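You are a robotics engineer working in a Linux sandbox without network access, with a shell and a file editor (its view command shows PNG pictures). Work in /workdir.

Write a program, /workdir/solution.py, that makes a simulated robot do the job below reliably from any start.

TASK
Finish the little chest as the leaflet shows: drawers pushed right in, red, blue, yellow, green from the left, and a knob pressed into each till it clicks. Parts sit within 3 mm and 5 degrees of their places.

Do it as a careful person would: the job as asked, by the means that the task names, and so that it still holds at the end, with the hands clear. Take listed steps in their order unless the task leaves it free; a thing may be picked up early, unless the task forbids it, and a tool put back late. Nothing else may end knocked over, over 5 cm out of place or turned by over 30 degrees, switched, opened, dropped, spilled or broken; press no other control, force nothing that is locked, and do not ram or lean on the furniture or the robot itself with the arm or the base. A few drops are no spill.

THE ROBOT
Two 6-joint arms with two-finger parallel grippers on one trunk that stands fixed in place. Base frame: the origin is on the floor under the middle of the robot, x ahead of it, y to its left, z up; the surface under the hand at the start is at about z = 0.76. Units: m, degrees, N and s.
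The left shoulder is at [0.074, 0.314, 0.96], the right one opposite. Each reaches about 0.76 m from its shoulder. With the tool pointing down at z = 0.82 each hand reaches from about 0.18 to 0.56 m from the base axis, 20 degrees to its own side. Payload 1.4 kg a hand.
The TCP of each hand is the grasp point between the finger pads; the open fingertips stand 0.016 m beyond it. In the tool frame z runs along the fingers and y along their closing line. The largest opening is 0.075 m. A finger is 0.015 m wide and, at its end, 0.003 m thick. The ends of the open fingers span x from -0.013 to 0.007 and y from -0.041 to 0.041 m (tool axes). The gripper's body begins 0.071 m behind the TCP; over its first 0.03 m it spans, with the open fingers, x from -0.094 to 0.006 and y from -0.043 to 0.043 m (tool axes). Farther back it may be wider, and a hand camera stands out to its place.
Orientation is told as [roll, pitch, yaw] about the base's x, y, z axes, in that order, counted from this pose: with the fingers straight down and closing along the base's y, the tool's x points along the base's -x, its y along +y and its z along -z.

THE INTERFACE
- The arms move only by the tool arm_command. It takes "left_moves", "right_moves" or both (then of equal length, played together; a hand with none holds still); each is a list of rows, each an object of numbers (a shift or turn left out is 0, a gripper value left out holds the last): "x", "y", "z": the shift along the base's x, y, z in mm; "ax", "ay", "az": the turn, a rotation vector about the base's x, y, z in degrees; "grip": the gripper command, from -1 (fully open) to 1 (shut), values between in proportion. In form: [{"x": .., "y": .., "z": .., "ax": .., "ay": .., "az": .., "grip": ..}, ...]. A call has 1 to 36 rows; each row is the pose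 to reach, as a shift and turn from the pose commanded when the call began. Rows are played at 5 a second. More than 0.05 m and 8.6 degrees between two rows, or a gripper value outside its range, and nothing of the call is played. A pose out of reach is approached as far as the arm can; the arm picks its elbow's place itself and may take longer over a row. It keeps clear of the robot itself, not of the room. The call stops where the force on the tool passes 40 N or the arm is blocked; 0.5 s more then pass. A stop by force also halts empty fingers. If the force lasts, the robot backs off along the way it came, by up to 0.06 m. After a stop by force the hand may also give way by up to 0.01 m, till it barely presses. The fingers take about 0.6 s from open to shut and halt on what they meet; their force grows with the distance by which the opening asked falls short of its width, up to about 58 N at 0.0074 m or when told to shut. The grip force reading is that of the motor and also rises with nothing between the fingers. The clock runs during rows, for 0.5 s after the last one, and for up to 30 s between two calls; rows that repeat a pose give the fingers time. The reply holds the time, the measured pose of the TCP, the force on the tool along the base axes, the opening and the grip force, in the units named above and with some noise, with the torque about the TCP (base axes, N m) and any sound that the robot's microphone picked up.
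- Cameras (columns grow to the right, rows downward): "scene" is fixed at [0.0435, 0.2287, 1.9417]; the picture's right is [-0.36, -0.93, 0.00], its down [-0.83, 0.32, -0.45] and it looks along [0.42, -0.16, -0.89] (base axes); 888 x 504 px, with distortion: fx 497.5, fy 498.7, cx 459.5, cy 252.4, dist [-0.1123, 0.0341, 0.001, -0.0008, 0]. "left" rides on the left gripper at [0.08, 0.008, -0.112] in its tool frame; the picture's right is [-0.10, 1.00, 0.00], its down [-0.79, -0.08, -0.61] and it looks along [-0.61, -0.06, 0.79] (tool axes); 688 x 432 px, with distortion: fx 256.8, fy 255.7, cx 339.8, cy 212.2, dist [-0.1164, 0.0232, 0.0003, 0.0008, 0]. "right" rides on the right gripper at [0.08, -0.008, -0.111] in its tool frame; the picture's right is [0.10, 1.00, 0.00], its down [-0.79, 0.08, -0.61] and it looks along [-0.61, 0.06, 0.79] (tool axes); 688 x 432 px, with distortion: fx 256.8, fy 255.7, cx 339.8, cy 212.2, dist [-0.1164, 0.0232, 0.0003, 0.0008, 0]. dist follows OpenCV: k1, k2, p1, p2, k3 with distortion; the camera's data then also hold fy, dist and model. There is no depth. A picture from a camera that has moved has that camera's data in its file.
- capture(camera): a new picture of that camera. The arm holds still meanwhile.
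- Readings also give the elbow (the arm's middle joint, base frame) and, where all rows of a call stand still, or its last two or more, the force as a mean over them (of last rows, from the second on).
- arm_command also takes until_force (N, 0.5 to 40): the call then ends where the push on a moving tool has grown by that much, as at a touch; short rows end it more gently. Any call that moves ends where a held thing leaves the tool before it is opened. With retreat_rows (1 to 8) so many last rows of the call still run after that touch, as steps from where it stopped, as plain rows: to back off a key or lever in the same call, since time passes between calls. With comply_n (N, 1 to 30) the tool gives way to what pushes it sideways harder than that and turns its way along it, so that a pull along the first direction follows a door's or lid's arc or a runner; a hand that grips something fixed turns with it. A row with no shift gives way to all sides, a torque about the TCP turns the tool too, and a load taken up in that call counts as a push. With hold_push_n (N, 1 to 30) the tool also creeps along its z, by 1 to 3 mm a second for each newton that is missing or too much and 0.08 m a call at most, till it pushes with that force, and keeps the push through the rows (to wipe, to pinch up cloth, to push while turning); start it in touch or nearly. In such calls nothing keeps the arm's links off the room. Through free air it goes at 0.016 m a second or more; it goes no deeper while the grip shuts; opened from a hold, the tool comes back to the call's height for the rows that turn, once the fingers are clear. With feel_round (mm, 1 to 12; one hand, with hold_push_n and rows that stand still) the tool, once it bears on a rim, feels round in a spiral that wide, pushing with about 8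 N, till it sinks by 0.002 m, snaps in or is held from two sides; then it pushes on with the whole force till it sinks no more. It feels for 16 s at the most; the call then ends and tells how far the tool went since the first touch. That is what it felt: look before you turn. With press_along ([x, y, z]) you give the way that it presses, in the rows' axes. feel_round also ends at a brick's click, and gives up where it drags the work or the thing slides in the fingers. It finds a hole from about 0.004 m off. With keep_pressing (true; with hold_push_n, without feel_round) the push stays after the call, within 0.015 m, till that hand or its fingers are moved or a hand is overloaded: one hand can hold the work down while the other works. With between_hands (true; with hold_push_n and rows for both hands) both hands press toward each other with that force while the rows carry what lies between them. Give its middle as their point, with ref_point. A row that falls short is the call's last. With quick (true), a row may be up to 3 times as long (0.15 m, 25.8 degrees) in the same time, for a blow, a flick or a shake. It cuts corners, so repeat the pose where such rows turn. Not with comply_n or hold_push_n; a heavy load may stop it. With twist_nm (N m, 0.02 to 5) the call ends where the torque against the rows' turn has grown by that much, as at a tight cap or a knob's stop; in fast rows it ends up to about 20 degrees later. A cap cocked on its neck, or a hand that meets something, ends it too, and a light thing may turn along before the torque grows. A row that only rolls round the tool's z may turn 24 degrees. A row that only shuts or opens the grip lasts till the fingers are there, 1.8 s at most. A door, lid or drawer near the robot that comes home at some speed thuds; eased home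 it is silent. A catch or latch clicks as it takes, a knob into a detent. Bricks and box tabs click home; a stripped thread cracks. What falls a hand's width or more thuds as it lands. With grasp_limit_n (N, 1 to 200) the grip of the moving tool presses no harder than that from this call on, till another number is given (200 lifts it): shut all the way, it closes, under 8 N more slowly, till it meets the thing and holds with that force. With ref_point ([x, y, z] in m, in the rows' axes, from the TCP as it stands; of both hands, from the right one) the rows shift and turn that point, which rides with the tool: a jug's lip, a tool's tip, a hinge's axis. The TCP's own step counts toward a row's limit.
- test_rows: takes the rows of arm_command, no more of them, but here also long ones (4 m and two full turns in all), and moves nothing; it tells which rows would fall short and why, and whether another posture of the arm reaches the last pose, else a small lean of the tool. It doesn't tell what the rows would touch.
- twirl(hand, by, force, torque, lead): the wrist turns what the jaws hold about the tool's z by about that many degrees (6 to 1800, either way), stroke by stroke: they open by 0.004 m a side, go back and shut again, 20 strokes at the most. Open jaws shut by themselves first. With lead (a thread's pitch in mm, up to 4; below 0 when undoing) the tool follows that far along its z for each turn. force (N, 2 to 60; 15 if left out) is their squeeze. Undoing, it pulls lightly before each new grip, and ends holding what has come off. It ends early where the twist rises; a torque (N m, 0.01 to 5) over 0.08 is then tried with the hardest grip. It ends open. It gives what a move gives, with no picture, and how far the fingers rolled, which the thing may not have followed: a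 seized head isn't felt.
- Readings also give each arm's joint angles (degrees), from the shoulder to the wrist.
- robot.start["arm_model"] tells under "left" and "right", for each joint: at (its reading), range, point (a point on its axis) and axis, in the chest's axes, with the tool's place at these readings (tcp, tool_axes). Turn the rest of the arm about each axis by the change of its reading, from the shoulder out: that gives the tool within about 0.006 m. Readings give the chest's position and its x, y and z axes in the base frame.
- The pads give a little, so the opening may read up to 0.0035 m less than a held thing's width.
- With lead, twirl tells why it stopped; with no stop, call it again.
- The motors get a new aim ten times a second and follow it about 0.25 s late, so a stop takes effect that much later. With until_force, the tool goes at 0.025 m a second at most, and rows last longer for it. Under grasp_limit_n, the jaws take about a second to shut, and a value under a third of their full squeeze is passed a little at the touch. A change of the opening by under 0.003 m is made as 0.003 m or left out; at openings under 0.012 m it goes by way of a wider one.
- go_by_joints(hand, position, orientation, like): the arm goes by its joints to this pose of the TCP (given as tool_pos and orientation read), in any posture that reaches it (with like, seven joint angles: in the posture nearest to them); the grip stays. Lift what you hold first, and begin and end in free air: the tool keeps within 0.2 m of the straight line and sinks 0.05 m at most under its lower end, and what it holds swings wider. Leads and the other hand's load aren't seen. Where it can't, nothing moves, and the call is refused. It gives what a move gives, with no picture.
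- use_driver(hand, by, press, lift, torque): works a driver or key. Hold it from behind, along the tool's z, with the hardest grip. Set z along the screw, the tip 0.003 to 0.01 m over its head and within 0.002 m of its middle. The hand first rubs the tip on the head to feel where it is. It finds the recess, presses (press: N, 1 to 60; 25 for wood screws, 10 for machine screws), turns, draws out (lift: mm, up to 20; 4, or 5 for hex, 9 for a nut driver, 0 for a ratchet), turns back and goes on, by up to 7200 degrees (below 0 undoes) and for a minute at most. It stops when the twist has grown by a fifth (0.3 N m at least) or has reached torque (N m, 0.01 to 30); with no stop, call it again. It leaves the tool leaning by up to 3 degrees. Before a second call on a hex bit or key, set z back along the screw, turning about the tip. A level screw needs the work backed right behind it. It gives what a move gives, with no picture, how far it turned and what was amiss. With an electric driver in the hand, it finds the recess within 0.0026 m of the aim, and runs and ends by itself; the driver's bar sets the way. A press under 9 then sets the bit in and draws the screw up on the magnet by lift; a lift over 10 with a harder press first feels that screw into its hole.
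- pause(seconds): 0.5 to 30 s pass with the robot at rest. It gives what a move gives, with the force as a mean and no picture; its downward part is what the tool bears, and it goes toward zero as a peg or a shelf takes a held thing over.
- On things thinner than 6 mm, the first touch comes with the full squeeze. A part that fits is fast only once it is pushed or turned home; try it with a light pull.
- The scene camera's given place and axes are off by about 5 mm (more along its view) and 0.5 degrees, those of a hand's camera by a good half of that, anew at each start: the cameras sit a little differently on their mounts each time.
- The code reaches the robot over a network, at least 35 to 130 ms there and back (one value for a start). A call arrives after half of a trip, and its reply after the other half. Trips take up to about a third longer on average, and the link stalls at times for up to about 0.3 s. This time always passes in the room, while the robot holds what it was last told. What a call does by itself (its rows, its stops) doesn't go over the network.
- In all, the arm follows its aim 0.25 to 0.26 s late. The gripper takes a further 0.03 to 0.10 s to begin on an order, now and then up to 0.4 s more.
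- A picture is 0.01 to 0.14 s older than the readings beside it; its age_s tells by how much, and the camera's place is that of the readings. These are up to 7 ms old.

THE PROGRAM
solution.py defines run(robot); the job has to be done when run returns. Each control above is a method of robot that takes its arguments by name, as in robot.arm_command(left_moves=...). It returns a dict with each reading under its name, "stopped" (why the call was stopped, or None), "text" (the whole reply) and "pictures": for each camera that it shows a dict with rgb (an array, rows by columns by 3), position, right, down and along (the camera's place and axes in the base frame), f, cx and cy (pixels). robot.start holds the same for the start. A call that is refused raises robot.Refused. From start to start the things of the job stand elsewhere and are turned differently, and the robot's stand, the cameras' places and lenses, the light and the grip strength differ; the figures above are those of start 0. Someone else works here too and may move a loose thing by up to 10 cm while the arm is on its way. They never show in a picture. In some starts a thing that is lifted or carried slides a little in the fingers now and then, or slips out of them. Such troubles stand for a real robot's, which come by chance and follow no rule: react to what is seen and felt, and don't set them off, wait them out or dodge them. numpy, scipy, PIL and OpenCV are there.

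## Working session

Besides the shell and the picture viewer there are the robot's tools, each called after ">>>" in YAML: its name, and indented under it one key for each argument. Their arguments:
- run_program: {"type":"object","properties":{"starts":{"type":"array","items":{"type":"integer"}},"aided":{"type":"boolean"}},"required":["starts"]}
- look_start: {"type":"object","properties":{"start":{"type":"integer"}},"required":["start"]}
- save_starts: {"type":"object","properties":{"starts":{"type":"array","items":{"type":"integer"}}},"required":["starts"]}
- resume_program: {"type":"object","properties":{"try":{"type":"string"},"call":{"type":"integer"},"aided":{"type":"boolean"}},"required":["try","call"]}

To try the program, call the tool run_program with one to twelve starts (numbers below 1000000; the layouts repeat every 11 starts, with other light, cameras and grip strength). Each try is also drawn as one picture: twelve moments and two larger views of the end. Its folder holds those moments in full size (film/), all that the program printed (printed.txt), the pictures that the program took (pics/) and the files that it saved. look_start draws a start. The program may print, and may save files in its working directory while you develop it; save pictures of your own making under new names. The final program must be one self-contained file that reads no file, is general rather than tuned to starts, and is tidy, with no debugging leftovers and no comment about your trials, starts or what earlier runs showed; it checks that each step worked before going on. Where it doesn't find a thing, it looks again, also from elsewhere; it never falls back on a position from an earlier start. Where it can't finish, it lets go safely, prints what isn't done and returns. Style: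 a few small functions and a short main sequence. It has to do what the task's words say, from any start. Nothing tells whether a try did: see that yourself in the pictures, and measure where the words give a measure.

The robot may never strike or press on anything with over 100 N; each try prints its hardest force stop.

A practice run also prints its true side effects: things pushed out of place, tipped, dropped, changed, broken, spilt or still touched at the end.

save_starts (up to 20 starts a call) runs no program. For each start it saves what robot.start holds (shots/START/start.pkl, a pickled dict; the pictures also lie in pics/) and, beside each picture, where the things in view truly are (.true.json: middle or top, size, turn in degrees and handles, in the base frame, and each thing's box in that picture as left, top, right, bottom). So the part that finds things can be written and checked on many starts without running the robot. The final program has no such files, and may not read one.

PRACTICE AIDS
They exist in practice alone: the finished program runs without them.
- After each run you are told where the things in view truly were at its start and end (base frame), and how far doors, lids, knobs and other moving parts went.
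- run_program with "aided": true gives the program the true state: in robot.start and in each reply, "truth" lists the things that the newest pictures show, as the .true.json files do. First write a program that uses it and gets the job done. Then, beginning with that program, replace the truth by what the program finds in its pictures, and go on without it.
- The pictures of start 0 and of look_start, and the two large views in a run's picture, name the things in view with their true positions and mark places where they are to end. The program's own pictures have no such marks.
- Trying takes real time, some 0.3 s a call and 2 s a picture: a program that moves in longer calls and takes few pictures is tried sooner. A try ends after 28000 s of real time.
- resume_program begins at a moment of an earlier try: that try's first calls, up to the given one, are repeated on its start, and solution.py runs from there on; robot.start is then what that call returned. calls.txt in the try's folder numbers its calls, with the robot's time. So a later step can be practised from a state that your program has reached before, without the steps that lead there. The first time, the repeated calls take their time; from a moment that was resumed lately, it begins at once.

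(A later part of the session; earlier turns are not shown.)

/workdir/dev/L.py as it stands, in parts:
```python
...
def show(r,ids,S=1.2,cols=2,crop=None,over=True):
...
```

```bash
cd /workdir/dev; cat p6_task.py
```

```text
# ------------------------------------------------------------------ handling

def hold(arm, thing, rest, widths):
    """Shut the fingers on a thing, which centres it between them."""
    arm.grip(0)
    if not widths[0] < arm.opening < widths[1]:
        raise Trouble("the fingers missed their aim")
    arm.held, arm.rest = inv(arm.pose) @ thing, rest
    arm.held[1, 3] = 0


def carry(arm, *places, **options):
    """Move the held thing through some poses."""
    if not arm.go(*[T @ inv(arm.held) for T in places], **options):
        raise Trouble("the %s arm was stopped with its load" % arm.side)


def release(arm):
    arm.held = None
    arm.grip(min(75, arm.opening + 15))
    arm.go(arm.pose @ pose((0, 0, -40)))


def put_down(arm, place):
    carry(arm, moved(place, (0, 0, 20)))
    carry(arm, moved(place, (0, 0, -1.5)), step=7, touching=True)
    release(arm)


def see_held(arm, shape, spread, colour=None):
    """Find the held thing anew, for it may have slid in the fingers; gives its pose."""
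    if arm.opening < 12:
        raise Trouble("the load has slipped out of the fingers")
    view = arm.look(apply(arm.held, shape.solid))
    paint = colour and painted(view, colour)
    for wider, enough in ((1, 0.55), (3, 0.35)):
        quality, T = view.locate(shape, arm.pose @ arm.held, np.multiply(spread, wider), arm.pose, paint)
        if quality > enough:
            arm.held = inv(arm.pose) @ T
            return T
    raise Trouble("the load is not seen in the fingers")


def line_up(arm, see, end, goal):
    """Bring one end of the held thing, which see finds, to a pose."""
    for moves_left in range(4, -1, -1):
        miss = gap(see() @ end, goal)
        log("line miss", miss)
        if not moves_left or (abs(miss) < (3, 1.3, 1.4, 1.5, 2, 1.5)).all():
            return
        carry(arm, goal @ inv(end))


# ----------------------------------------------------------------- the bench

def in_bay(drawer, colour):
    x, y, z = drawer[:3, 3]
    return x > -62 and abs(y - BAY_Y[colour]) < 5 and abs(z - BAY_Z) < 6


def outlook(colour):
    """The tool's pose for a close look at a bay."""
    return tool((-70, BAY_Y[colour], 70), 40)


class Bench:
    """The two arms, where the drawers were last seen, and which of them had their knobs."""

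    def __init__(self, robot):
        self.robot, self.drawers, self.knobs = robot, {}, set()
        self.arms = [Arm(robot, side) for side in ("left", "right")]

    def take_bearings(self):
        for arm in self.arms:
            arm.go(moved(arm.pose, (0, 0, 45)))
        for camera in ("scene", "scene", "right", "left"):
            chest = find_chest(self.robot.capture(camera=camera)["pictures"][camera])
            if chest is not None:
                self.arms[0].chest = self.arms[1].chest = chest
                return True
        return False

    def arm_for(self, *targets):
        """The arm that reaches some poses best; the other one makes room."""
        other, arm = sorted(self.arms, key=lambda arm: arm.ease(*targets))
        if not arm.ease(*targets):
            raise Trouble("neither arm reaches")
        other.park()
        return arm

    def survey(self, y):
        """Look at the board from above its front edge, and note the drawers that are not in yet."""
        above = tool((-110, y, 110), 35)
        view = self.arm_for(above).look_from(above)
        for colour in COLOURS:
            found = None if self.is_home(colour) else find_drawer(view, colour)
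            if found is not None and abs(found[1, 3] - y) < 220:
                self.drawers[colour] = found

    def inspect(self, colour, arm=None):
        """Look closely at a bay, and note its drawer and knob."""
        self.drawers.pop(colour, None)
        self.knobs.discard(colour)
        view = (arm or self.arm_for(outlook(colour))).look_from(outlook(colour))
        quality, found = fit_bay(view, colour)
        if quality > 0.35 and in_bay(found, colour):
            self.drawers[colour] = found
            if fit_head(view, found @ pose((-16, 0, 0)), (2, 1, 1))[0] > 0.55:
                self.knobs.add(colour)

    def search_drawer(self, colour):
        last = self.drawers.pop(colour, bay(colour))
        if in_bay(last, colour):
            self.inspect(colour)
        near = np.clip(last[1, 3], -250, 250)
        outlooks = [near] + sorted((-200, 0, 200), key=lambda y: abs(y - near))
        while colour not in self.drawers:
            if not outlooks:
                raise Trouble("the %s drawer is nowhere to be seen" % colour)
            self.survey(outlooks.pop(0))

    def is_home(self, colour):
        return colour in self.drawers and in_bay(self.drawers[colour], colour) and self.drawers[colour][0, 3] > -2

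    def undone(self):
        return ([colour + " drawer" for colour in COLOURS if not self.is_home(colour)]
                + [colour + " knob" for colour in COLOURS if colour not in self.knobs])

    def in_the_way(self, colour, *ys):
        """Whether a drawer that is carried between these places would meet another loose one."""
        middles = [apply(T, (33, 0, 0)) for other, T in self.drawers.items()
                   if other != colour and not in_bay(T, other)]
        return any(x < 35 and min(ys) - 72 < y < max(ys) + 72 for x, y, _ in middles)

    def free_spot(self, colour, near):
        spots = [y for y in range(-280, 281, 20) if not self.in_the_way(colour, y)]
        return min(spots, key=lambda y: abs(y - near))

    def obstacles(self):
        """The boxes that things on the board fill."""
        return [CHEST] + HOLDERS + [((-24, 0), (BAY_Y[c] - 11, BAY_Y[c] + 11), (28, 50)) for c in self.knobs]

    def let_go(self, colour):
        """Put down what is still held, and open the fingers."""
        for arm in self.arms:
            if arm.held is not None and arm.opening > 12:
                with suppress(Trouble):
                    put_down(arm, moved(arm.rest, (0, self.free_spot(colour, arm.pose[1, 3]), 0)))
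                    continue
            if arm.opening < 72:
                release(arm)


# ------------------------------------------------------------------- drawers

DRAWER_GRASP = tool((4, 0, 4), 32)     # in the drawer's frame
DRAWER_REST = pose((-76, 0, 21))
DRAWER_LANE = -80                      # where a carried drawer's front passes along the chest


def pusher(colour, x):
    """The tool's pose when the fingertips are at x before a drawer's middle."""
    return tool((x - 20.6, BAY_Y[colour], BAY_Z - 2), 55)


def take_drawer(arm, colour, drawer):
    """Grasp a drawer by its sides; gives its pose."""
    arm.travel(level(drawer) @ pose((-20, 0, 45)) @ DRAWER_GRASP, opening=68)
    for _ in range(5):
        quality, drawer = fit_drawer(arm.look(), colour, drawer, (4, 4, 1.5, 0.7, 0.7, 3))
        if quality < 0.4:
            raise Trouble("the %s drawer is not where it was" % colour)
        if (abs(gap(arm.pose, level(drawer) @ DRAWER_GRASP)) < (3.5, 2.5, 3, 1.5, 3, 1.5)).all():
            break
        arm.go(level(drawer) @ DRAWER_GRASP)
    hold(arm, drawer, DRAWER_REST, (48, 58))
    return arm.pose @ arm.held


def insert_drawer(arm, colour, see):
    """Put a held drawer part way into its bay; gives its pose there."""
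    back = pose((66, 0, 0))
    for dy, dz in ((0, 2.2), (0, 2.2), (1, 2.2), (-1, 2.2), (0, 4)):
        line_up(arm, see, back, moved(bay(colour, -5), (0, dy, dz)))
        arm.weave(21)
        log("depth", (arm.pose @ arm.held @ back)[0, 3])
        if (arm.pose @ arm.held @ back)[0, 3] > 6:
            carry(arm, bay(colour, -40), step=7, touching=True)
        drawer = arm.pose @ arm.held
        if drawer[0, 3] > -52:
            release(arm)
            return drawer
        carry(arm, bay(colour, -78), step=7)
    raise Trouble("the %s drawer does not enter its bay" % colour)


def move_drawer(bench, colour):
    """Take a loose drawer to its bay or, if no arm reaches both well, to a spot before the robot."""
    drawer = bench.drawers[colour]
    grasp, goal = level(drawer) @ DRAWER_GRASP, pusher(colour, 8)
    to_bay = max(arm.ease(grasp, goal) for arm in bench.arms) > 55
    arm = bench.arm_for(grasp, goal) if to_bay else bench.arm_for(grasp)
    start, end = drawer[1, 3], BAY_Y[colour] if to_bay else bench.free_spot(colour, -arm.chest[1, 3])
    height = 75 if bench.in_the_way(colour, start, end) else BAY_Z
    see = partial(see_held, arm, DRAWER, (3, 1, 3, 0.5, 2.5, 0.5), colour)
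    drawer = take_drawer(arm, colour, drawer)
    carry(arm, moved(drawer, (0, 0, height - drawer[2, 3])), *(pose((DRAWER_LANE, y, height)) for y in (start, end)))
    if to_bay:
        bench.drawers[colour] = insert_drawer(arm, colour, see)
    else:
        see()
        bench.drawers[colour] = moved(DRAWER_REST, (0, end, 0))
        put_down(arm, bench.drawers[colour])


def push_drawer(bench, colour):
    """Push a drawer home with the fingertips, to either side of its knob's place."""
    arm = bench.arm_for(pusher(colour, 8))
    before = pusher(colour, bench.drawers[colour][0, 3] - 10)
    arm.travel(moved(before, (-15, 0, 0)), before, opening=32)
    arm.look()
    arm.go(pusher(colour, -4), pusher(colour, 7), step=8, touching=True)
    arm.go(pusher(colour, -20), outlook(colour))
    bench.inspect(colour, arm)


# --------------------------------------------------------------------- knobs

KNOB_GRASP = tool((-10, 0, 5), 50)     # in the knob's frame
KNOB_REST = pose((-50, 0, 14), (0, 30, 0))
KNOB_LANE = -56                        # where a carried knob's head passes along the chest


def take_knob(arm, knob):
    """Close in on a knob from behind and grasp its head."""
    for _ in range(5):
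        arm.go(knob @ KNOB_GRASP, step=8)
        arm.look()
        if (abs(gap(arm.pose, knob @ KNOB_GRASP)) < (1.5, 1, 1.5, 2, 1.5, 1.5)).all():
            break
    hold(arm, knob, KNOB_REST, (12, 32))


def see_held_knob(arm):
    return see_held(arm, HEAD, (0.7, 0.3, 2, 0.1, 0.1, 0.1))


def draw_knob(arm, y):
    """Draw the knob out of the holder at y; tells whether there was one."""
    seat = pose((51.3, y, 31.6))
    arm.travel(*(moved(seat @ KNOB_GRASP, off) for off in ((-110, 0, 50), (-24, 0, 0))), opening=36)
    if fit_head(arm.look(), seat, (1, 1.5, 1))[0] < 0.4:
        return False
    take_knob(arm, seat)
    knob = aimed(see_held_knob(arm)[:3, 3], (85, y, 31.6))
    arm.held = inv(arm.pose) @ knob
    carry(arm, moved(knob, (-25, 0, 1)), step=8)
    return True


def search_knob(arm, colour, obstacles):
    """The pose of a loose knob, found from afar and then seen from one side and from behind."""
    for x, y in product((-120, -210), np.linspace(HOLDER_Y[colour], BAY_Y[colour], 3)):
        for head in find_loose_knobs(arm.look_from(tool((x, y, 120), 10)), obstacles):
            views = [arm.look_from(tool(head + (-10, aside * arm.sign, 80), 15)) for aside in (130, 0)]
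            quality, knob = fit_loose_knob(head, *views)
            if quality > 0.42:
                return knob
    raise Trouble("the knob for the %s drawer is nowhere to be seen" % colour)


def stance_for(arm, knob, obstacles):
    """The pose of a loose knob if it can be taken from behind; else one as which it can be taken."""
    yaw = yaw_of(knob)
    others = [pose(knob[:3, 3], (0, 0, turn)) @ pose(turn=(0, pitch, 0))
              for turn in (yaw, yaw - 180, 0) for pitch in (22, 0, 10, 40)]
    for stance in [knob] + others:
        grasp = moved(stance, (0, 0, 1.5)) @ KNOB_GRASP
        if abs(yaw_of(stance)) < 100 and keeps_off(grasp, obstacles + [BOARD]) and arm.reaches(grasp):
            return stance
    raise Trouble("a loose knob cannot be reached")


def pick_up_knob(arm, colour, obstacles):
    """Pick up a loose knob; one that lies awkwardly is first laid down anew, pointing more at the chest."""
    spot = 200 * np.sign(BAY_Y[colour])
    for _ in range(4):
        knob = search_knob(arm, colour, obstacles)
        stance = stance_for(arm, knob, obstacles)
        lie, (x, y, z) = inv(level(stance)) @ stance, stance[:3, 3]
        arm.travel(level(stance) @ pose((-15, 0, 25)) @ lie @ KNOB_GRASP, opening=40)
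        found = fit_head(arm.look(), knob, (2, 2, 0.3))[1]
        take_knob(arm, pose(found[:3, 3] + (0, 0, 1.5), turn_of(stance)))
        carry(arm, moved(stance, (-5, 0, 45 - z)), pose((KNOB_LANE, y, 45)) @ lie)
        if stance is knob:
            return
        carry(arm, pose((KNOB_LANE, spot, 45)) @ lie)
        arm.look()
        places = [pose((-45, spot, 10), (0, 0, turn)) @ lie for turn in range(-110, 111, 10)]
        places = [place for place in places if arm.ease(place @ KNOB_GRASP)]
        put_down(arm, min(places, key=lambda place: abs(yaw_of(place @ inv(stance) @ knob))))
    raise Trouble("a loose knob keeps lying awkwardly")


def insert_knob(arm, colour):
    """Put the peg of a held knob into a drawer's hole."""
    tip, see = pose((KNOB_LENGTH, 0, 0)), partial(see_held_knob, arm)
    carry(arm, *(pose((KNOB_LANE, y, BAY_Z - 4)) for y in (arm.pose[1, 3], BAY_Y[colour])))
    for dy, dz in ((0, 2.7), (0, 2.7), (0, 5), (1.5, 2.7), (-1.5, 2.7), (0, 0), (3, 4), (-3, 4)):
        line_up(arm, see, tip, moved(bay(colour, -3.5), (0, dy, dz)))
        arm.weave(18)
        depth = (see() @ tip)[0, 3]
        log("depth", depth)
        if depth > 6:
            return
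        carry(arm, bay(colour, -9) @ inv(tip), step=6)
    raise Trouble("the knob does not find the %s drawer's hole" % colour)


def press_knob(arm):
    """Press on along x, harder and harder, till a click is heard; then ease off and let go."""
    start, total = arm.pose, np.zeros(6)
    while not arm.clicked and total[0] < 45 and norm(arm.force) < 26:
        step = np.r_[4, 0, 0, gap(arm.pose, start)[3:]]
        arm.shift(step / 2, step)
        total += step
    arm.shift(-total / 2, -total - (3, 0, 0, 0, 0, 0))
    arm.lag = np.zeros(6)
    release(arm)


def mount_knob(bench, colour):
    arm = bench.arm_for(tool((40, HOLDER_Y[colour], 36), 50), pusher(colour, 0))
    if not draw_knob(arm, HOLDER_Y[colour]):
        pick_up_knob(arm, colour, bench.obstacles())
    arm.clicked = False
    insert_knob(arm, colour)
    press_knob(arm)
    bench.inspect(colour, arm)
    if colour in bench.knobs and not arm.clicked:
        arm.travel(bay(colour, -40) @ KNOB_GRASP, opening=36)
        take_knob(arm, bay(colour, -16))
        press_knob(arm)
        bench.inspect(colour, arm)


# ------------------------------------------------------------------- the job

def mount(bench, colour, with_knob):
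    """Do the next thing that a drawer is seen to need, till it needs no more."""
    unsure = False
    for _ in range(12):
        try:
            if unsure or colour not in bench.drawers:
                unsure = False
                bench.search_drawer(colour)
            if not in_bay(bench.drawers[colour], colour):
                move_drawer(bench, colour)
            elif not bench.is_home(colour):
                push_drawer(bench, colour)
            elif with_knob and colour not in bench.knobs:
                mount_knob(bench, colour)
            else:
                return True
        except Trouble as trouble:
            print("Trying again:", trouble)
            bench.let_go(colour)
            unsure = True
    return False


def assemble(bench):
    for y in (170, -170):
        with suppress(Trouble):
            bench.survey(y)
    for _ in range(3):
        if not all(mount(bench, colour, with_knob) for with_knob in (False, True) for colour in COLOURS):
            return
        for colour in COLOURS:
            with suppress(Trouble):
                bench.inspect(colour)
        if not bench.undone():
            return


def run(robot):
    bench = Bench(robot)
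    if bench.take_bearings():
        assemble(bench)
        for arm in bench.arms:
            with suppress(Trouble):
                arm.park()
    print("Not done: " + ", ".join(bench.undone()) if bench.undone() else "The chest is finished.")
```

```bash
cd /workdir/dev; cat zdev.py x0.py x5.py rl.py L.py mk.sh; ls /workdir /workdir/runs 2>/dev/null | head -80
```

```text
import sys as _sys, pickle as _pk, time as _tm, traceback as _tb, re as _re
np.set_printoptions(precision=1, suppress=True, linewidth=200)
_LOG = open('log.txt', 'w'); _N = {'call': 0, 'pic': 0}; _VIEWS = []; _Q = []; _TRUE = []
def _f(T): return '[%6.1f %6.1f %6.1f |%5.1f %5.1f %5.1f]' % (*T[:3, 3], *turn_of(T))
def _t(T):
    e = Rotation.from_matrix(T[:3, :3] @ tool((0, 0, 0), 0)[:3, :3].T).as_euler('xyz', degrees=True)
    return '[%6.1f %6.1f %6.1f |%5.1f %5.1f %5.1f]' % (*T[:3, 3], *e)
def log(*a): print(*a, file=_LOG, flush=True)
def _short(x):
    if isinstance(x, np.ndarray): return _f(x) if x.shape == (4, 4) else str(x) if x.size < 9 else 'arr'
    if isinstance(x, (tuple, list)): return '(' + ', '.join(map(_short, x)) + ')'
    if isinstance(x, Arm): return x.side
    if isinstance(x, (float, np.floating)): return '%.2f' % x
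    return str(x) if isinstance(x, (str, int, bool, type(None), np.bool_)) else type(x).__name__
_play, _look, _locate, _follow, _vinit = Arm.play, Arm.look, View.locate, Arm.follow, View.__init__
def play(s, rows, **o):
    r = _play(s, rows, **o); _N['call'] += 1; s._r = r
    extra = [l for l in r['text'].split('\n') if not _re.match(r'(clock|left_|right_|chest |(left|right) joints allow)', l)]
    log('  #%d t%.0f %s n%d %s w%.1f F%s %s %s %s' % (_N['call'], r['clock'], s.side[0], len(rows), _t(s.pose), s.opening, np.array(r[s.side + '_contact_force']), {k: v for k, v in o.items()} or '', r['stopped'] or '', ' / '.join(extra)[:400]))
    return r
def follow(s, path, *a, **o):
    q0, l0 = s.angles, s.lag; r = _follow(s, path, *a, **o); log('      miss', gap(path[-1], s.pose))
    _Q.append(dict(side=s.side, q0=q0, l0=l0, q1=s.angles, l1=s.lag, goal=s.angles_for(path[-1], s.angles)[0], prev=s.angles_for(path[-2], s.angles)[0] if len(path) > 1 else q0, n=len(path), o=o, call=_N['call']))
    return r
def vinit(s, picture, eye):
    _vinit(s, picture, eye); s._fits = []; s._pic = picture; s._id = len(_VIEWS); _VIEWS.append(s)
    for i, v in enumerate(_VIEWS[:-2]):
        if v is not None: _dump(v); _VIEWS[i] = None
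def _dump(v):
    _pk.dump(dict(pic=v._pic, eye=v.eye, hidden=np.packbits(v.hidden), fits=v._fits, tool=getattr(v, '_tool', None), side=getattr(v, '_side', None)), open('view%d.pkl' % v._id, 'wb'))
def look(s, *a, **k):
    p0 = s.pose; v = _look(s, *a, **k); _N['call'] += 1
    v._fits = [('JIG', v.quality, np.eye(4))]; v._tool = s.pose; v._side = s.side
    log('  #%d view%d %s q%.2f %s moved by %s' % (_N['call'], v._id, s.side[0], v.quality, _t(s.pose), gap(p0, s.pose)))
    things = v._pic.get('_things') or []
    if isinstance(things, dict): things = things.get('things', [])
    seen = set()
    for t in things:
        if t['name'] == 'drawer knob' or (t['name'].endswith(' drawer')):
            c = np.array(t['centre']) * 1000 - (_TRUE[0] if _TRUE else s.chest[:3, 3])
            if norm((c - s.pose[:3, 3]) * (0.5, 1, 1)) < 45 and tuple(c) not in seen: seen.add(tuple(c)); log('        truth', t['name'], c, 'yaw', t['yaw'] + 90, 'tilt', t['tilt'])
    return v
def locate(s, shape, *a, **k):
    q, T = _locate(s, shape, *a, **k)
    s._fits.append(([n for n, x in globals().items() if x is shape][0], q, T)); return q, T
Arm.play, Arm.look, View.locate, Arm.follow, View.__init__ = play, look, locate, follow, vinit
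def _wrap(name, quiet):
    f = globals()[name]
    def g(*a, **k):
        if not quiet: log('>', name, _short(a))
        try: r = f(*a, **k)
        except Trouble as e: log('!', name, e); raise
        if r is not None and not (name in ('fit_drawer', 'fit_front') and r[0] < 0.3 and _sys._getframe(1).f_code.co_name == 'find_drawer'): log('    =' if quiet else '<', name, _short(r))
        return r
    globals()[name] = g
for _n, _x in list(globals().items()):
    if type(_x) is type(log) and _n.split('_')[0] in ('fit', 'find', 'take', 'insert', 'push', 'press', 'see', 'put', 'survey', 'search', 'check', 'mount', 'move', 'turn', 'draw', 'pick', 'stance') and _n not in ('turn_of', 'drawer_shape', 'see_held_knob'):
        _wrap(_n, _n.split('_')[0] in ('fit', 'find', 'see'))
_run = run
class _Robot:
    def __init__(s, r): s.r = r
    def __getattr__(s, n): return getattr(s.r, n)
    def capture(s, camera):
        r = s.r.capture(camera=camera)
        if camera == 'scene': _N['call'] += 1
        r['pictures'][camera]['_things'] = r.get('truth')
        return r
def run(robot):
    t0 = _tm.process_time(); _pk.dump(robot.start, open('start.pkl', 'wb'))
    try: _run(_Robot(robot))
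    except Exception: log(_tb.format_exc()); print(_tb.format_exc()[-600:])
    _pk.dump(_Q, open('moves.pkl', 'wb')); log('cpu', _tm.process_time() - t0)
    for v in _VIEWS:
        if v is not None: _dump(v)
def true_origin(n):
    x = 508.9 if n % 11 in (1, 5, 6) else 458.9
    y = {0: 80, 2: 80, 8: 30, 3: -70, 4: -120, 5: -120}.get(n % 11, -20)
    _TRUE[:] = [np.array([x, y, 800.])]
def start_number():
    import os
    return int(_re.search(r'start(\d+)', os.getcwd()).group(1))
def rebench(robot, path):
    b = Bench.__new__(Bench); b.robot, b.drawers, b.knobs = robot, {}, set(); b.arms = revive(robot, path); return b
def revive(robot, path):
    class R: pass
    r = R(); r.start = _pk.load(open(path, 'rb'))
    arms = [Arm(r, side) for side in ("left", "right")]
    chest = find_chest(r.start["pictures"]["scene"])
    now = robot.pause(seconds=0.5)
    for arm in arms:
        arm.robot, arm.chest = robot, chest
        arm.angles = np.delete(now[arm.side + '_joint angles'], 2); arm.note(now)
    return arms
SEED=1; KINDS=['back','table','back','table']; DRAG=1


def run(robot):
    n = start_number(); true_origin(n); rng = np.random.default_rng(n + SEED)
    bench = rebench(robot, '/workdir/runs/016_start%d/start.pkl' % n)
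    for arm in bench.arms:
        if abs(arm.pose[1, 3]) < 200: arm.look(); arm.look()
    real, dropped = globals()['insert_knob'], set()
    def insert_knob(arm, colour):
        if colour not in dropped:
            dropped.add(colour); kind = KINDS[COLOURS.index(colour)]
            y = rng.uniform(HOLDER_Y[colour], BAY_Y[colour]) if False else HOLDER_Y[colour] + rng.uniform(0.1, 0.9) * (BAY_Y[colour] - HOLDER_Y[colour])
            carry(arm, pose((-56, arm.pose[1, 3], 35)))
            if kind == 'move':
                carry(arm, pose((-56, y + 30 * arm.sign, 35))); carry(arm, pose((-56, y - 40 * arm.sign, 35)), opening=45)
            elif kind == 'front':
                carry(arm, pose((-56, BAY_Y[colour], 35)), pose((-26, BAY_Y[colour], 40))); arm.grip(45)
            elif kind == 'turn':
                carry(arm, pose((-56, y, 45))); carry(arm, pose((-56, y, 45), (0, 0, -arm.sign * rng.uniform(50, 85))) @ pose(turn=(0, 25, 0))); arm.grip(45)
            elif kind == 'table':
                carry(arm, pose((-56, y, 35)), pose((-125, y, 35))); arm.grip(45)
            elif kind == 'back':
                y = 200 * arm.sign; lie = KNOB_LIES[0]; first = pose((-45, y, 10), (0, 0, -100 * arm.sign)) @ lie
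                carry(arm, pose((-56, y, 45))); arm.look(); put_down(arm, first)
                stance = pose((-45, y, 11.5), (0, 0, 80 * arm.sign)) @ lie
                arm.travel(tool((-60, y, 90), 20), moved(stance @ KNOB_GRASP, (0, 0, 30)), opening=40); arm.look(); take_knob(arm, stance)
                carry(arm, moved(stance, (0, 0, 35)), pose((-56, 100 * arm.sign, 45)) @ lie); held = arm.held; put_down(arm, pose((-50, 100 * arm.sign, 12)) @ lie); arm.held = held
            elif kind == 'still':
                carry(arm, pose((-56, y, 25))); arm.grip(45)
            arm.grip(0); log('DROPPED', colour, kind)
        return real(arm, colour)
    globals()['insert_knob'] = insert_knob
    for colour, out in zip(COLOURS, (3, 7, 14, 25)):
        print(colour, mount(bench, colour, True))
        if colour in bench.knobs and DRAG:
            arm = bench.arm_for(pusher(colour, 0)); arm.travel(bay(colour, -40) @ KNOB_GRASP, opening=36); arm.look()
            take_knob(arm, bay(colour, -15)); carry(arm, bay(colour, -15 - out - 2), step=7); print('pulled to', see_held_knob(arm)[0, 3] + 16); release(arm)
            bench.inspect(colour, arm); print('seen', bench.drawers.get(colour, np.eye(4))[:3, 3], colour in bench.knobs, mount(bench, colour, True))
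    print(bench.undone())
import sys,re,glob
R=sorted(glob.glob('/workdir/runs/%s*'%sys.argv[1]))[-1]; prev=None; last=''
for l in open(R+'/log.txt'):
    l=l.rstrip()
    m=re.search(r'#(\d+) (view\d+|t\d+)',l)
    if m:
        call=m.group(1)
        if m.group(2)[0]=='v': view=m.group(2)[4:]
        if 'heard' in l or 'stop' in l: print('   #%s %s'%(call,l[l.index(']',l.index('F['))+1:].strip()[:80]))
    elif re.match(r'(< search_knob|< stance|! |DROPPED|> put_down|depth|< draw_knob False|Traceback|> take_knob|< pick)',l):
        t=re.sub(r'\s+',' ',l)
        if l.startswith('! '):
            if t.split(' ',2)[2]==prev: continue
            prev=t.split(' ',2)[2]
        else: prev=None
        if l.startswith('depth'): t=t[:10]
        print('#%s v%s %s'%(call,view,t[:110]))
import pickle, time, json, sys, glob, os
for _f in ('p1_base','p2_shapes','p3_view','p4_arm','p5_find','p6_task'):
    if os.path.exists('/workdir/dev/%s.py'%_f): exec(compile(open('/workdir/dev/%s.py'%_f).read(),_f,'exec'))
np.set_printoptions(precision=1,suppress=True,linewidth=160)
def fmt(T): return '[%6.1f %6.1f %6.1f |%5.1f %5.1f %5.1f]'%(*T[:3,3],*turn_of(T))
def draw(v,items=(),S=2,flip=True,mask=True):
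    im=cv2.resize(v.rgb[...,::-1],None,fx=S,fy=S,interpolation=cv2.INTER_CUBIC)
    if mask:
        c,_=cv2.findContours(cv2.resize(v.hidden.astype(np.uint8),im.shape[1::-1]),cv2.RETR_LIST,cv2.CHAIN_APPROX_SIMPLE); cv2.drawContours(im,c,-1,(255,0,255))
    for m,T in items:
        P,D=v.pieces(m,T,v.hidden)
        if not len(P): continue
        a=(v.project(apply(T,P-D))+.5)*S-.5; b=(v.project(apply(T,P+D))+.5)*S-.5
        for x,y in zip(a,b): cv2.line(im,tuple(np.round(x*16).astype(int)),tuple(np.round(y*16).astype(int)),(0,255,255) if m is JIG else (255,255,0),1,cv2.LINE_AA,4)
    return im[::-1,::-1].copy() if flip else im
def sheet(ims,cols,out='/workdir/v/a.png'):
    h=max(i.shape[0] for i in ims); w=max(i.shape[1] for i in ims)
    ims=[cv2.copyMakeBorder(i,0,h-i.shape[0],0,w-i.shape[1],0) for i in ims]
    while len(ims)%cols: ims.append(ims[0]*0)
    cv2.imwrite(out,np.vstack([np.hstack(ims[i:i+cols]) for i in range(0,len(ims),cols)]))
def shot(s): return pickle.load(open(f'/workdir/shots/{s}/start.pkl','rb'))
def truth(s): return json.load(open(f'/workdir/shots/{s}/pics/000_scene.true.json'))['things']
def true_chest(s):
    for t in truth(s):
        if 'drawer' in t['name'] and t['name'].split()[0] in COLOURS:
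            dy={'red':-200,'blue':-285,'yellow':200,'green':285}[t['name'].split()[0]]
            return pose((t['centre'][0]*1000+40.9,t['centre'][1]*1000-dy,800))
def rundir(r): return sorted(glob.glob('/workdir/runs/%s*'%r))[-1]
def load(r,i):
    d=pickle.load(open(rundir(r)+'/view%d.pkl'%i,'rb')); v=View(d['pic'],d['eye'])
    v.hidden=np.unpackbits(d['hidden'])[:v.hidden.size].reshape(v.hidden.shape)>0; v.fits=d['fits']; v.tool=d['tool']; v.side=d['side']; v.things=d['pic'].get('_things'); return v
def show(r,ids,S=1.2,cols=2,crop=None,over=True):
    ims=[]
    for i in ids:
        v=load(r,i); best={}
        for n,q,T in v.fits:
            if n not in best or q>best[n][0]: best[n]=(q,T)
        im=draw(v,[(globals()[n],T) for n,(q,T) in best.items() if over],S,flip=v.side is not None,mask=False)
        if crop: im=im[int(crop[1]*S):int(crop[3]*S),int(crop[0]*S):int(crop[2]*S)].copy()
        cv2.putText(im,str(i),(5,22),0,.7,(0,0,255),2); ims.append(im)
    sheet(ims,cols)
#!/bin/bash
cd /workdir/dev
if [ "$1" = final ]; then cat p[1-9]_*.py > ../solution.py; else cat p[1-9]_*.py $@ zdev.py > ../solution.py; fi
python -m py_compile ../solution.py && rm -rf ../__pycache__; wc -l ../solution.py
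/workdir:
dev
pics
runs
shots
solution.py
start0
v

/workdir/runs:
002_start1
003_start7
004_start7
005_start7
005_start9
006_start9
007_start7
008_start7
009_start7
010_start0
011_start0
011_start1
011_start3
011_start5
012_start5
013_start5
015_start5
016_start10
016_start12
016_start14
016_start16
016_start2
016_start4
016_start6
016_start8
017_start8
018_start8
019_start8
020_start8
021_start8
```

```bash
cd /workdir/dev; R=$(ls -d /workdir/runs/021*); grep -n '#50[5-9] \|#51[0-9] \|#52[0-6] ' $R/log.txt | head -3; awk '/#503 /{p=1} p{print} /#528 /{exit}' $R/log.txt | cut -c1-220
```

```text
1174:  #505 t1127 r n26 [ -42.9 -207.6   36.0 |  1.2 -29.6 100.6] w18.5 F[-2.6 -0.4  0. ]   
1176:  #506 t1129 r n5 [ -43.5 -209.1   19.9 |  0.6 -29.7  99.8] w18.5 F[ 1.9 -0.1  8.3]   
1178:  #507 t1130 r n2 [ -37.1 -208.0   20.8 | -1.1 -29.7 100.8] w33.3 F[1.9 0.  3.9]   
  #503 t1120 r n5 [ -68.0 -199.3   44.7 |  0.3 -51.6   0.5] w18.5 F[-1.1 -2.5  0.9]   
      miss [-1.4  0.8 -1.9 -0.  -0.1 -0. ]
  #504 view210 r q0.46 [ -51.7 -195.8   35.3 |  3.3 -46.9   0.9] moved by [16.2  3.5 -9.4  1.9  4.8  2.7]
> put_down (right, [ -45.0 -200.0   10.0 |-19.2  16.1  98.6])
  #505 t1127 r n26 [ -42.9 -207.6   36.0 |  1.2 -29.6 100.6] w18.5 F[-2.6 -0.4  0. ]   
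      miss [ 0.4  1.5  0.6 -0.1  0.5  0.6]
  #506 t1129 r n5 [ -43.5 -209.1   19.9 |  0.6 -29.7  99.8] w18.5 F[ 1.9 -0.1  8.3]   
      miss [-0.2 -0.   6.   0.1  0.  -0.5]
  #507 t1130 r n2 [ -37.1 -208.0   20.8 | -1.1 -29.7 100.8] w33.3 F[1.9 0.  3.9]   
  #508 t1131 r n3 [ -39.7 -230.4   56.1 |  0.2 -29.9  99.6] w33.3 F[-1.3  0.6 -1.3]   
      miss [-5.6 -2.8  0.6 -0.1  1.1 -0.6]
  #509 t1137 r n26 [ -59.4 -200.7   88.3 |  0.2 -20.0   5.3] w40.3 F[-3.1 -1.3 -1. ]   
      miss [-0.5  0.9 -1.4 -0.3  0.4  0.1]
  #510 t1143 r n26 [ -47.8 -192.8   49.4 | -0.3 -28.0 -79.9] w40.3 F[-4.8 -3.7 -0.1]   
      miss [-1.5 -0.1 -0.5 -0.1  0.3 -0.1]
  #511 view211 r q0.45 [ -53.7 -195.6   55.3 |  2.3 -26.1 -81.1] moved by [-5.9 -2.8  5.8  2.3 -2.   0.1]
> take_knob (right, [ -45.0 -200.0   11.5 | 15.3  18.3 -78.9])
  #512 t1146 r n6 [ -46.5 -193.3   27.9 |  0.5 -27.5 -80.0] w40.6 F[-2.6 -1.4  5.6]   
      miss [-0.2 -0.6  8.1  0.5 -0.3  0.2]
  #513 view212 r q0.38 [ -50.6 -173.3   40.5 |  7.6 -34.9 -83.1] moved by [-4.1 20.  12.6 -6.4 -7.1  0.6]
  #514 t1148 r n5 [ -47.5 -175.9   39.5 |  0.5 -25.5 -78.3] w39.9 F[-5.1  3.2 15. ]   
      miss [-1.2 16.9 19.6  2.5 -0.   1.9]
  #515 view213 r q0.47 [ -53.1 -182.1   46.6 |  8.1 -31.9 -81.1] moved by [-5.6 -6.2  7.2 -5.1 -7.7  0.9]
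  #516 t1151 r n5 [ -49.6 -183.0   50.0 | -1.3 -24.7 -78.3] w39.6 F[-6.3  3.4 25. ]   
      miss [-3.3  9.7 30.1  3.   1.8  1.1]
  #517 view214 r q0.41 [ -53.8 -177.4   72.3 |  4.9 -32.0 -79.4] moved by [-4.2  5.6 22.3 -6.  -6.8  1.9]
  #518 t1155 r n8 [ -67.6 -177.4   79.0 | -6.3 -21.9 -76.4] w40.3 F[-1.1 -0.7  3.3]  stopped in row 8 (right hand): the force on the tool passed its limit at 41 N (the readings are from after the stop); the commanded pos
      miss [-21.3  15.3  59.1   4.8   6.8   1. ]
  #519 view215 r q0.36 [ -67.9 -181.7  101.4 | -6.3 -31.5 -75.8] moved by [-0.3 -4.3 22.4 -9.3 -2.3  0.6]
  #520 t1159 r n12 [ -66.1 -182.6   95.3 | -5.1 -23.1 -79.0] w38.9 F[-3.6 -1.1 33.2]   stops so far: 1, the hardest at 41 N
      miss [-19.8  10.1  75.4   3.9   5.5  -1.2]
  #521 view216 r q0.40 [ -68.2 -182.4  107.9 | -3.8 -29.5 -78.1] moved by [-2.   0.2 12.5 -6.  -2.5  1.5]
  #522 t1161 r n2 [ -59.8 -180.2  104.7 | -1.9 -29.1 -77.7] w18.5 F[-1.5 -1.5 31.3]   stops so far: 1, the hardest at 41 N
  #523 t1165 r n25 [ -55.7 -167.8  106.1 |  2.8 -34.1 -40.6] w18.5 F[ 2.5  0.6 -0.6]  stopped in row 16 (right hand): the force on the tool passed its limit at 40 N (the readings are from after the stop); the commanded p
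      miss [ 22.7 -69.9 -31.7   2.2  -6.2 -40.3]
! mount_knob the right arm was stopped with its load
> put_down (right, [ -50.0 -160.0   14.0 |  0.0  30.0   0.0])
  #524 t1168 r n12 [ -57.3 -157.0  125.6 | -1.0 -21.3   2.0] w18.5 F[-4.7 -0.6  0.3]   stops so far: 2, the hardest at 41 N
      miss [ 2.   0.9 -3.4  0.5 -0.2  0.1]
  #525 t1169 r n4 [ -59.9 -158.5  108.7 | -1.5 -21.2   2.1] w18.5 F[ 0.2 -0.1  1.9]   stops so far: 2, the hardest at 41 N
      miss [-0.6 -0.6  1.2 -0.  -0.1 -0.1]
  #526 t1171 r n2 [ -58.4 -154.4  112.4 | -0.1 -20.9   2.3] w33.3 F[0.1 0.5 2.4]   stops so far: 2, the hardest at 41 N
  #527 t1172 r n3 [ -74.5 -158.4  147.7 | -1.3 -20.9   2.1] w33.7 F[ 2.7 -0.1 -1.5]   stops so far: 2, the hardest at 41 N
      miss [-1.7 -3.4 -2.1 -1.2 -0.  -0.6]
  #528 t1176 r n18 [-100.9 -419.7  158.4 | -0.3 -14.7   1.6] w74.9 F[-4.9  9.5  1.1]   the right forearm leant on something, up to 20 N / stops so far: 2, the hardest at 41 N
```

```bash
cd /workdir/dev; R=$(ls -d /workdir/runs/021*); awk '/#132 /{p=1} p{print} /#153 /{exit}' $R/log.txt | cut -c1-220
```

```text
  #132 view46 l q0.78 [  13.4  270.8   33.7 | -0.9 -48.6   1.4] moved by [-3.3 -0.9 -1.9 -0.6  1.1  0.9]
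    = fit_head (0.14, [  51.2  275.1   31.2 |  0.0  -0.0   0.0])
< draw_knob False
> pick_up_knob (left, blue, (((0, 72.60), (-125.40, 125.40), (12.20, 66.90)), ((42, 76), (194, 226), (0, 44)), ((42, 76), (259, 291), (0, 44)), ((42, 76), (-291, -259), (0, 44)), ((42, 76), (-226, -194), (0, 44)), ((-24,
> search_knob (left, blue, (((0, 72.60), (-125.40, 125.40), (12.20, 66.90)), ((42, 76), (194, 226), (0, 44)), ((42, 76), (259, 291), (0, 44)), ((42, 76), (-291, -259), (0, 44)), ((42, 76), (-226, -194), (0, 44)), ((-24, 
  #133 t482 l n18 [-119.0  275.2  119.7 |  0.2  -9.7  -0.0] w74.9 F[-1.6  0.  -0.7]   
      miss [ 1.   0.2 -0.3  0.2  0.3 -0. ]
  #134 view47 l q0.88 [-115.5  275.3  122.0 | -0.5  -9.9  -2.0] moved by [ 3.5  0.1  2.3 -0.7 -0.2 -2.1]
    = fit_loose_knob (0.70, [-122.8  200.3  -30.0 | -0.0   0.0   1.8])
    = fit_loose_knob (0.31, [ -87.1  133.5   10.0 | -0.0  -0.0 -117.9])
    = find_loose_knobs ([-122.8  200.3  -30. ])
  #135 t486 l n8 [-134.1  330.3   49.9 | -0.2 -14.5   0.1] w74.9 F[-0.3 -0.5  0.8]   
      miss [-1.3 -0.1 -0.1 -0.2  0.5  0. ]
  #136 view48 l q0.95 [-134.9  328.9   50.1 | -0.3 -14.1   0.3] moved by [-0.8 -1.4  0.2 -0.1  0.5  0.2]
  #137 t490 l n13 [-132.3  200.2   50.1 |  0.3 -15.1  -0.0] w74.9 F[ 0.8 -0.5  1.5]   
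      miss [ 0.5 -0.2  0.1  0.3 -0.1  0. ]
  #138 view49 l q0.94 [-131.8  200.9   51.1 |  1.0 -15.9  -0.1] moved by [ 0.4  0.7  1.   0.7 -0.8  0.2]
    = fit_loose_knob (0.73, [-122.7  199.4  -30.0 | -0.0   0.0   2.0])
< search_knob [-122.7  199.4  -30.0 | -0.0   0.0   2.0]
> stance_for (left, [-122.7  199.4  -30.0 | -0.0   0.0   2.0], (((0, 72.60), (-125.40, 125.40), (12.20, 66.90)), ((42, 76), (194, 226), (0, 44)), ((42, 76), (259, 291), (0, 44)), ((42, 76), (-291, -259), (0, 44)), ((42, 
< stance_for [-122.7  199.4  -30.0 | -0.0   0.0   2.0]
  #139 t496 l n18 [-149.1  200.5   65.4 |  0.1 -49.6   2.1] w39.9 F[-0.1  0.1  1.9]   left hand out of reach, approached as far as the arm can: row 15 (row 15: the arm would meet the robot's body; short by 0.012 m and 0.
      miss [-1.4  2.  65.4  0.1  0.4  0.2]
  #140 view50 l q0.92 [-150.3  200.4   64.5 |  0.9 -49.8   2.3] moved by [-1.2 -0.1 -0.9  0.5 -0.2  0.9]
    = fit_head (0.69, [-120.8  199.9  -29.9 | -0.0   0.0   2.0])
> take_knob (left, [-120.8  199.9  -28.4 | -0.0   0.0   2.0])
  #141 t499 l n13 [-150.3  200.0   62.6 |  1.0 -49.7   2.3] w39.9 F[0.5 0.2 0.4]   left hand out of reach, approached as far as the arm can: row 2 (row 2: the arm would meet the robot's body; short by 0.005 m and 0.0 deg
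      miss [-19.5   0.4  86.1   0.6   0.4   1. ]
  #142 view51 l q0.92 [-150.0  200.1   62.9 |  1.1 -49.7   2.3] moved by [ 0.3  0.   0.2  0.1 -0.   0.1]
  #143 t501 l n13 [-150.4  200.0   62.5 |  1.0 -49.6   2.3] w39.9 F[ 0.2 -0.1 -0.1]   left hand out of reach, approached as far as the arm can: row 2 (row 2: the arm would meet the robot's body; short by 0.005 m and 0.0 
      miss [-19.6   0.4  85.9   0.6   0.4   1.1]
  #144 view52 l q0.91 [-150.1  200.1   62.8 |  1.1 -49.7   2.3] moved by [ 0.3  0.1  0.3  0.1 -0.   0. ]
  #145 t503 l n13 [-150.5  200.0   62.3 |  1.0 -49.6   2.3] w39.9 F[ 0.2 -0.3  0.3]   left hand out of reach, approached as far as the arm can: row 2 (row 2: the arm would meet the robot's body; short by 0.005 m and 0.0 
      miss [-19.7   0.4  85.7   0.6   0.4   1.1]
  #146 view53 l q0.92 [-150.1  200.1   62.7 |  1.1 -49.7   2.2] moved by [ 0.4  0.1  0.4  0.1 -0.   0.1]
  #147 t505 l n13 [-150.5  200.0   62.2 |  1.0 -49.7   2.3] w39.9 F[ 0.2 -0.1  0.8]   left hand out of reach, approached as far as the arm can: row 2 (row 2: the arm would meet the robot's body; short by 0.004 m and 0.0 
      miss [-19.7   0.4  85.7   0.6   0.4   1.1]
  #148 view54 l q0.92 [-150.1  200.1   62.6 |  1.1 -49.7   2.2] moved by [ 0.4  0.1  0.4  0.1 -0.   0.1]
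  #149 t507 l n13 [-150.5  200.1   62.2 |  1.0 -49.7   2.3] w39.9 F[ 0.2 -0.9  0. ]   left hand out of reach, approached as far as the arm can: row 2 (row 2: the arm would meet the robot's body; short by 0.004 m and 0.0 
      miss [-19.7   0.5  85.6   0.6   0.4   1.1]
  #150 view55 l q0.91 [-150.3  200.1   62.6 |  1.1 -49.7   2.2] moved by [0.2 0.1 0.4 0.1 0.  0.1]
  #151 t509 l n2 [-150.5  200.0   62.3 |  1.0 -49.7   2.3] w0.0 F[-0.1 -0.7  1.5]   
! take_knob the fingers missed their aim
! pick_up_knob the fingers missed their aim
! mount_knob the fingers missed their aim
  #152 t510 l n2 [-150.5  200.4   62.1 |  1.1 -49.6   2.4] w14.9 F[-0.6  0.6  1.3]   
  #153 t511 l n3 [-179.7  196.3   92.6 |  0.6 -50.8   2.7] w14.9 F[ 2.1  0.5 -1.2]   
```

```bash
cd /workdir/dev; R=$(ls -d /workdir/runs/021*); grep -o 'view[0-9]* [lr] q[0-9.]*' $R/log.txt | awk '{printf "%s%s:%s ", substr($1,5),$2,substr($3,3)} END{print ""}' | cut -c1-2600; ls $R | grep -v view; grep -n -i 'test_rows' $R/calls.txt | head -5; awk '/#484 /{p=1} p{print} /#504 /{exit}' $R/log.txt | grep -v miss | cut -c1-200
```

```text
3r:.79 4r:.80 5l:.90 6l:.88 7l:.86 8l:.86 9l:.85 10l:.86 11l:.71 12l:.69 13l:.70 14l:.90 15l:.87 16l:.90 17l:.87 18l:.86 19l:.90 20l:.89 21l:.90 22l:.91 23l:.88 24l:.86 25l:.85 26l:.85 27l:.87 28l:.83 29l:.82 30l:.91 31l:.85 32l:.81 33l:.81 34l:.80 35l:.88 36l:.82 37l:.91 38l:.90 39l:.79 40l:.84 41l:.80 42l:.81 43l:.82 44l:.83 45l:.89 46l:.78 47l:.88 48l:.95 49l:.94 50l:.92 51l:.92 52l:.91 53l:.92 54l:.92 55l:.91 56l:.89 57l:.81 58l:.87 59l:.95 60l:.93 61l:.92 62l:.91 63l:.91 64l:.92 65l:.92 66l:.91 67l:.90 68l:.81 69l:.88 70l:.94 71l:.94 72l:.91 73l:.90 74l:.91 75l:.91 76l:.91 77l:.91 78l:.90 79l:.80 80l:.88 81l:.95 82l:.94 83l:.92 84l:.91 85l:.91 86l:.91 87l:.91 88l:.91 89l:.89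 90l:.78 91l:.88 92l:.95 93l:.94 94l:.91 95l:.91 96l:.91 97l:.91 98l:.91 99l:.91 100l:.90 101l:.81 102l:.89 103l:.95 104l:.94 105l:.92 106l:.92 107l:.92 108l:.92 109l:.91 110l:.91 111l:.88 112l:.82 113l:.87 114l:.95 115l:.94 116l:.91 117l:.92 118l:.92 119l:.92 120l:.91 121l:.91 122l:.89 123l:.82 124l:.88 125l:.95 126l:.93 127l:.91 128l:.91 129l:.92 130l:.92 131l:.92 132l:.92 133l:.89 134l:.81 135l:.88 136l:.95 137l:.94 138l:.91 139l:.91 140l:.91 141l:.91 142l:.91 143l:.91 144l:.89 145l:.82 146l:.89 147l:.95 148l:.93 149l:.92 150l:.91 151l:.91 152l:.91 153l:.92 154l:.91 155l:.90 156l:.79 157l:.89 158l:.95 159l:.93 160l:.90 161l:.87 162l:.87 163l:.87 164l:.82 165l:.81 166l:.83 167l:.82 168l:.82 169l:.83 170l:.82 171l:.83 172l:.83 173l:.82 174l:.82 175l:.82 176l:.81 177l:.83 178l:.82 179l:.82 180l:.82 181l:.80 182l:.81 183l:.80 184l:.79 185l:.78 186l:.76 187l:.80 188l:.62 189l:.58 190l:.55 191l:.53 192l:.41 193l:.43 194l:.47 195l:.49 196l:.52 197l:.47 198l:.52 199l:.52 200r:.49 201r:.62 202l:.63 203r:.46 204l:.55 205r:.49 206r:.37 207r:.55 208r:.47 209r:.47 210r:.46 211r:.45 212r:.38 213r:.47 214r:.41 215r:.36 216r:.40 217l:.66 218l:.59 219l:.64 
calls.txt
film
film.png
log.txt
moves.pkl
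pics
printed.txt
solution.py
start.pkl
147:147 327.7 s test_rows
166:166 368.4 s test_rows
239:239 492.9 s test_rows
265:265 536.8 s test_rows
291:291 580.1 s test_rows
  #484 t1075 l n25 [ -89.7  449.8  141.4 | -0.4 -20.3   0.4] w74.9 F[-2.6 -2.5 -1.3]   
  #485 t1079 r n16 [-108.6 -200.6  109.4 | -0.5 -34.9   0.4] w74.9 F[-2.5 -1.5 -0.4]   
  #486 view203 r q0.46 [ -96.4 -182.8  110.8 | -7.6 -31.4  -0.2] moved by [12.2 17.9  1.4 -6.   3.5 -4.5]
    = fit_drawer (0.14, [   0.1  -30.6   40.4 | -0.1   0.9   0.0])
    = fit_bay (0.33, [   1.5  -30.6   39.3 | -0.0   0.0   0.0])
    = fit_drawer (0.17, [   2.6  -91.6   40.4 | -0.0   0.7  -0.0])
    = fit_bay (0.23, [   4.1  -91.8   39.3 | -0.0  -0.0   0.0])
  #487 t1085 r n17 [ -89.4 -449.7  139.6 | -0.0 -20.0   0.0] w74.9 F[-2.2  1.4 -0.5]   
  #488 t1089 l n16 [-111.3  200.9  107.2 |  0.6 -34.0  -0.2] w74.9 F[-1.   0.4  0.6]   
  #489 view204 l q0.55 [-107.2  188.2  107.6 |  3.8 -30.3   0.9] moved by [  4.1 -12.8   0.4   2.7   3.7   2.9]
    = fit_drawer (0.14, [   6.1  -30.8   41.0 |  0.0   1.5   0.1])
    = fit_bay (0.32, [   4.2  -30.6   39.3 | -0.0  -0.0   0.0])
    = fit_drawer (0.14, [   5.8  -91.7   39.7 |  0.1   0.5  -0.1])
    = fit_bay (0.38, [   2.2  -91.8   39.3 |  0.0  -0.0  -0.0])
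  #490 t1094 l n17 [ -89.1  449.0  138.7 | -0.3 -20.0   0.3] w74.9 F[-1.4 -2.2 -1. ]   
  #491 t1100 r n24 [ -70.2  -30.9   69.9 | -0.5 -39.9   0.1] w74.9 F[-1.  -0.1  0.6]   
  #492 view205 r q0.49 [ -64.1  -47.6   59.0 |  4.8 -36.7  -1.5] moved by [  6.  -16.7 -10.9   4.2   3.1   1.7]
    = fit_drawer (0.36, [   5.4  -30.3   38.2 | -0.1  -1.1   0.2])
    = fit_bay (0.72, [   3.4  -30.3   39.4 | -0.0   0.0   0.0])
    = fit_head (0.14, [ -12.9  -30.1   39.3 | -0.0   0.0   0.0])
> mount_knob (Bench, yellow)
> draw_knob (right, -275)
  #493 t1106 r n21 [  16.9 -274.8   36.3 |  0.5 -49.9  -0.2] w36.0 F[-1.9  0.9  2. ]   
  #494 view206 r q0.37 [  -5.1 -283.0   52.8 |  0.4 -56.6   0.9] moved by [-22.   -8.3  16.6  -0.1  -6.7   0.9]
    = fit_head (0.60, [  51.3 -276.6   32.0 | -0.0  -0.0  -0.0])
> take_knob (right, [  51.3 -275.0   31.6 |  0.0   0.0   0.0])
  #495 t1110 r n8 [  42.8 -275.2   37.7 | -0.6 -50.4   0.4] w36.0 F[-1.3 -1.3  0.5]   
  #496 view207 r q0.55 [  43.0 -274.1   36.1 | -0.9 -49.5  -0.7] moved by [ 0.2  1.1 -1.5 -0.2  0.8 -1.4]
  #497 t1112 r n3 [  39.5 -273.9   35.0 |  0.1 -49.7   0.1] w36.0 F[ 3.7  0.6 -2. ]   
  #498 view208 r q0.47 [  40.1 -274.5   35.2 |  0.3 -49.6  -0.3] moved by [ 0.5 -0.6  0.2  0.1  0.1 -0.2]
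  #499 t1114 r n2 [  39.6 -274.4   34.9 |  0.3 -49.4  -0.0] w18.5 F[ 0.7  1.  -0.2]   
  #500 view209 r q0.47 [  39.7 -274.5   35.0 |  0.4 -49.3  -0.3] moved by [ 0.1 -0.1  0.   0.   0.  -0.3]
    = see_held [  50.2 -274.5   33.0 |  0.0   0.0  -0.3]
  #501 t1116 r n5 [  15.7 -275.0   37.4 | -0.3 -49.2   0.2] w18.5 F[ 3.8  0.2 -1.3]   
< draw_knob True
  #502 t1118 r n5 [ -65.2 -274.9   38.7 |  0.3 -51.9   0.5] w18.5 F[ 3.4 -0.7 -1.2]   
  #503 t1120 r n5 [ -68.0 -199.3   44.7 |  0.3 -51.6   0.5] w18.5 F[-1.1 -2.5  0.9]   
  #504 view210 r q0.46 [ -51.7 -195.8   35.3 |  3.3 -46.9   0.9] moved by [16.2  3.5 -9.4  1.9  4.8  2.7]
```

```bash
cd /workdir/dev; python -c "
from L import *
show('021',[208,209,210,211,212,213],S=1.0,cols=2)"
```

```text
(no output)
```

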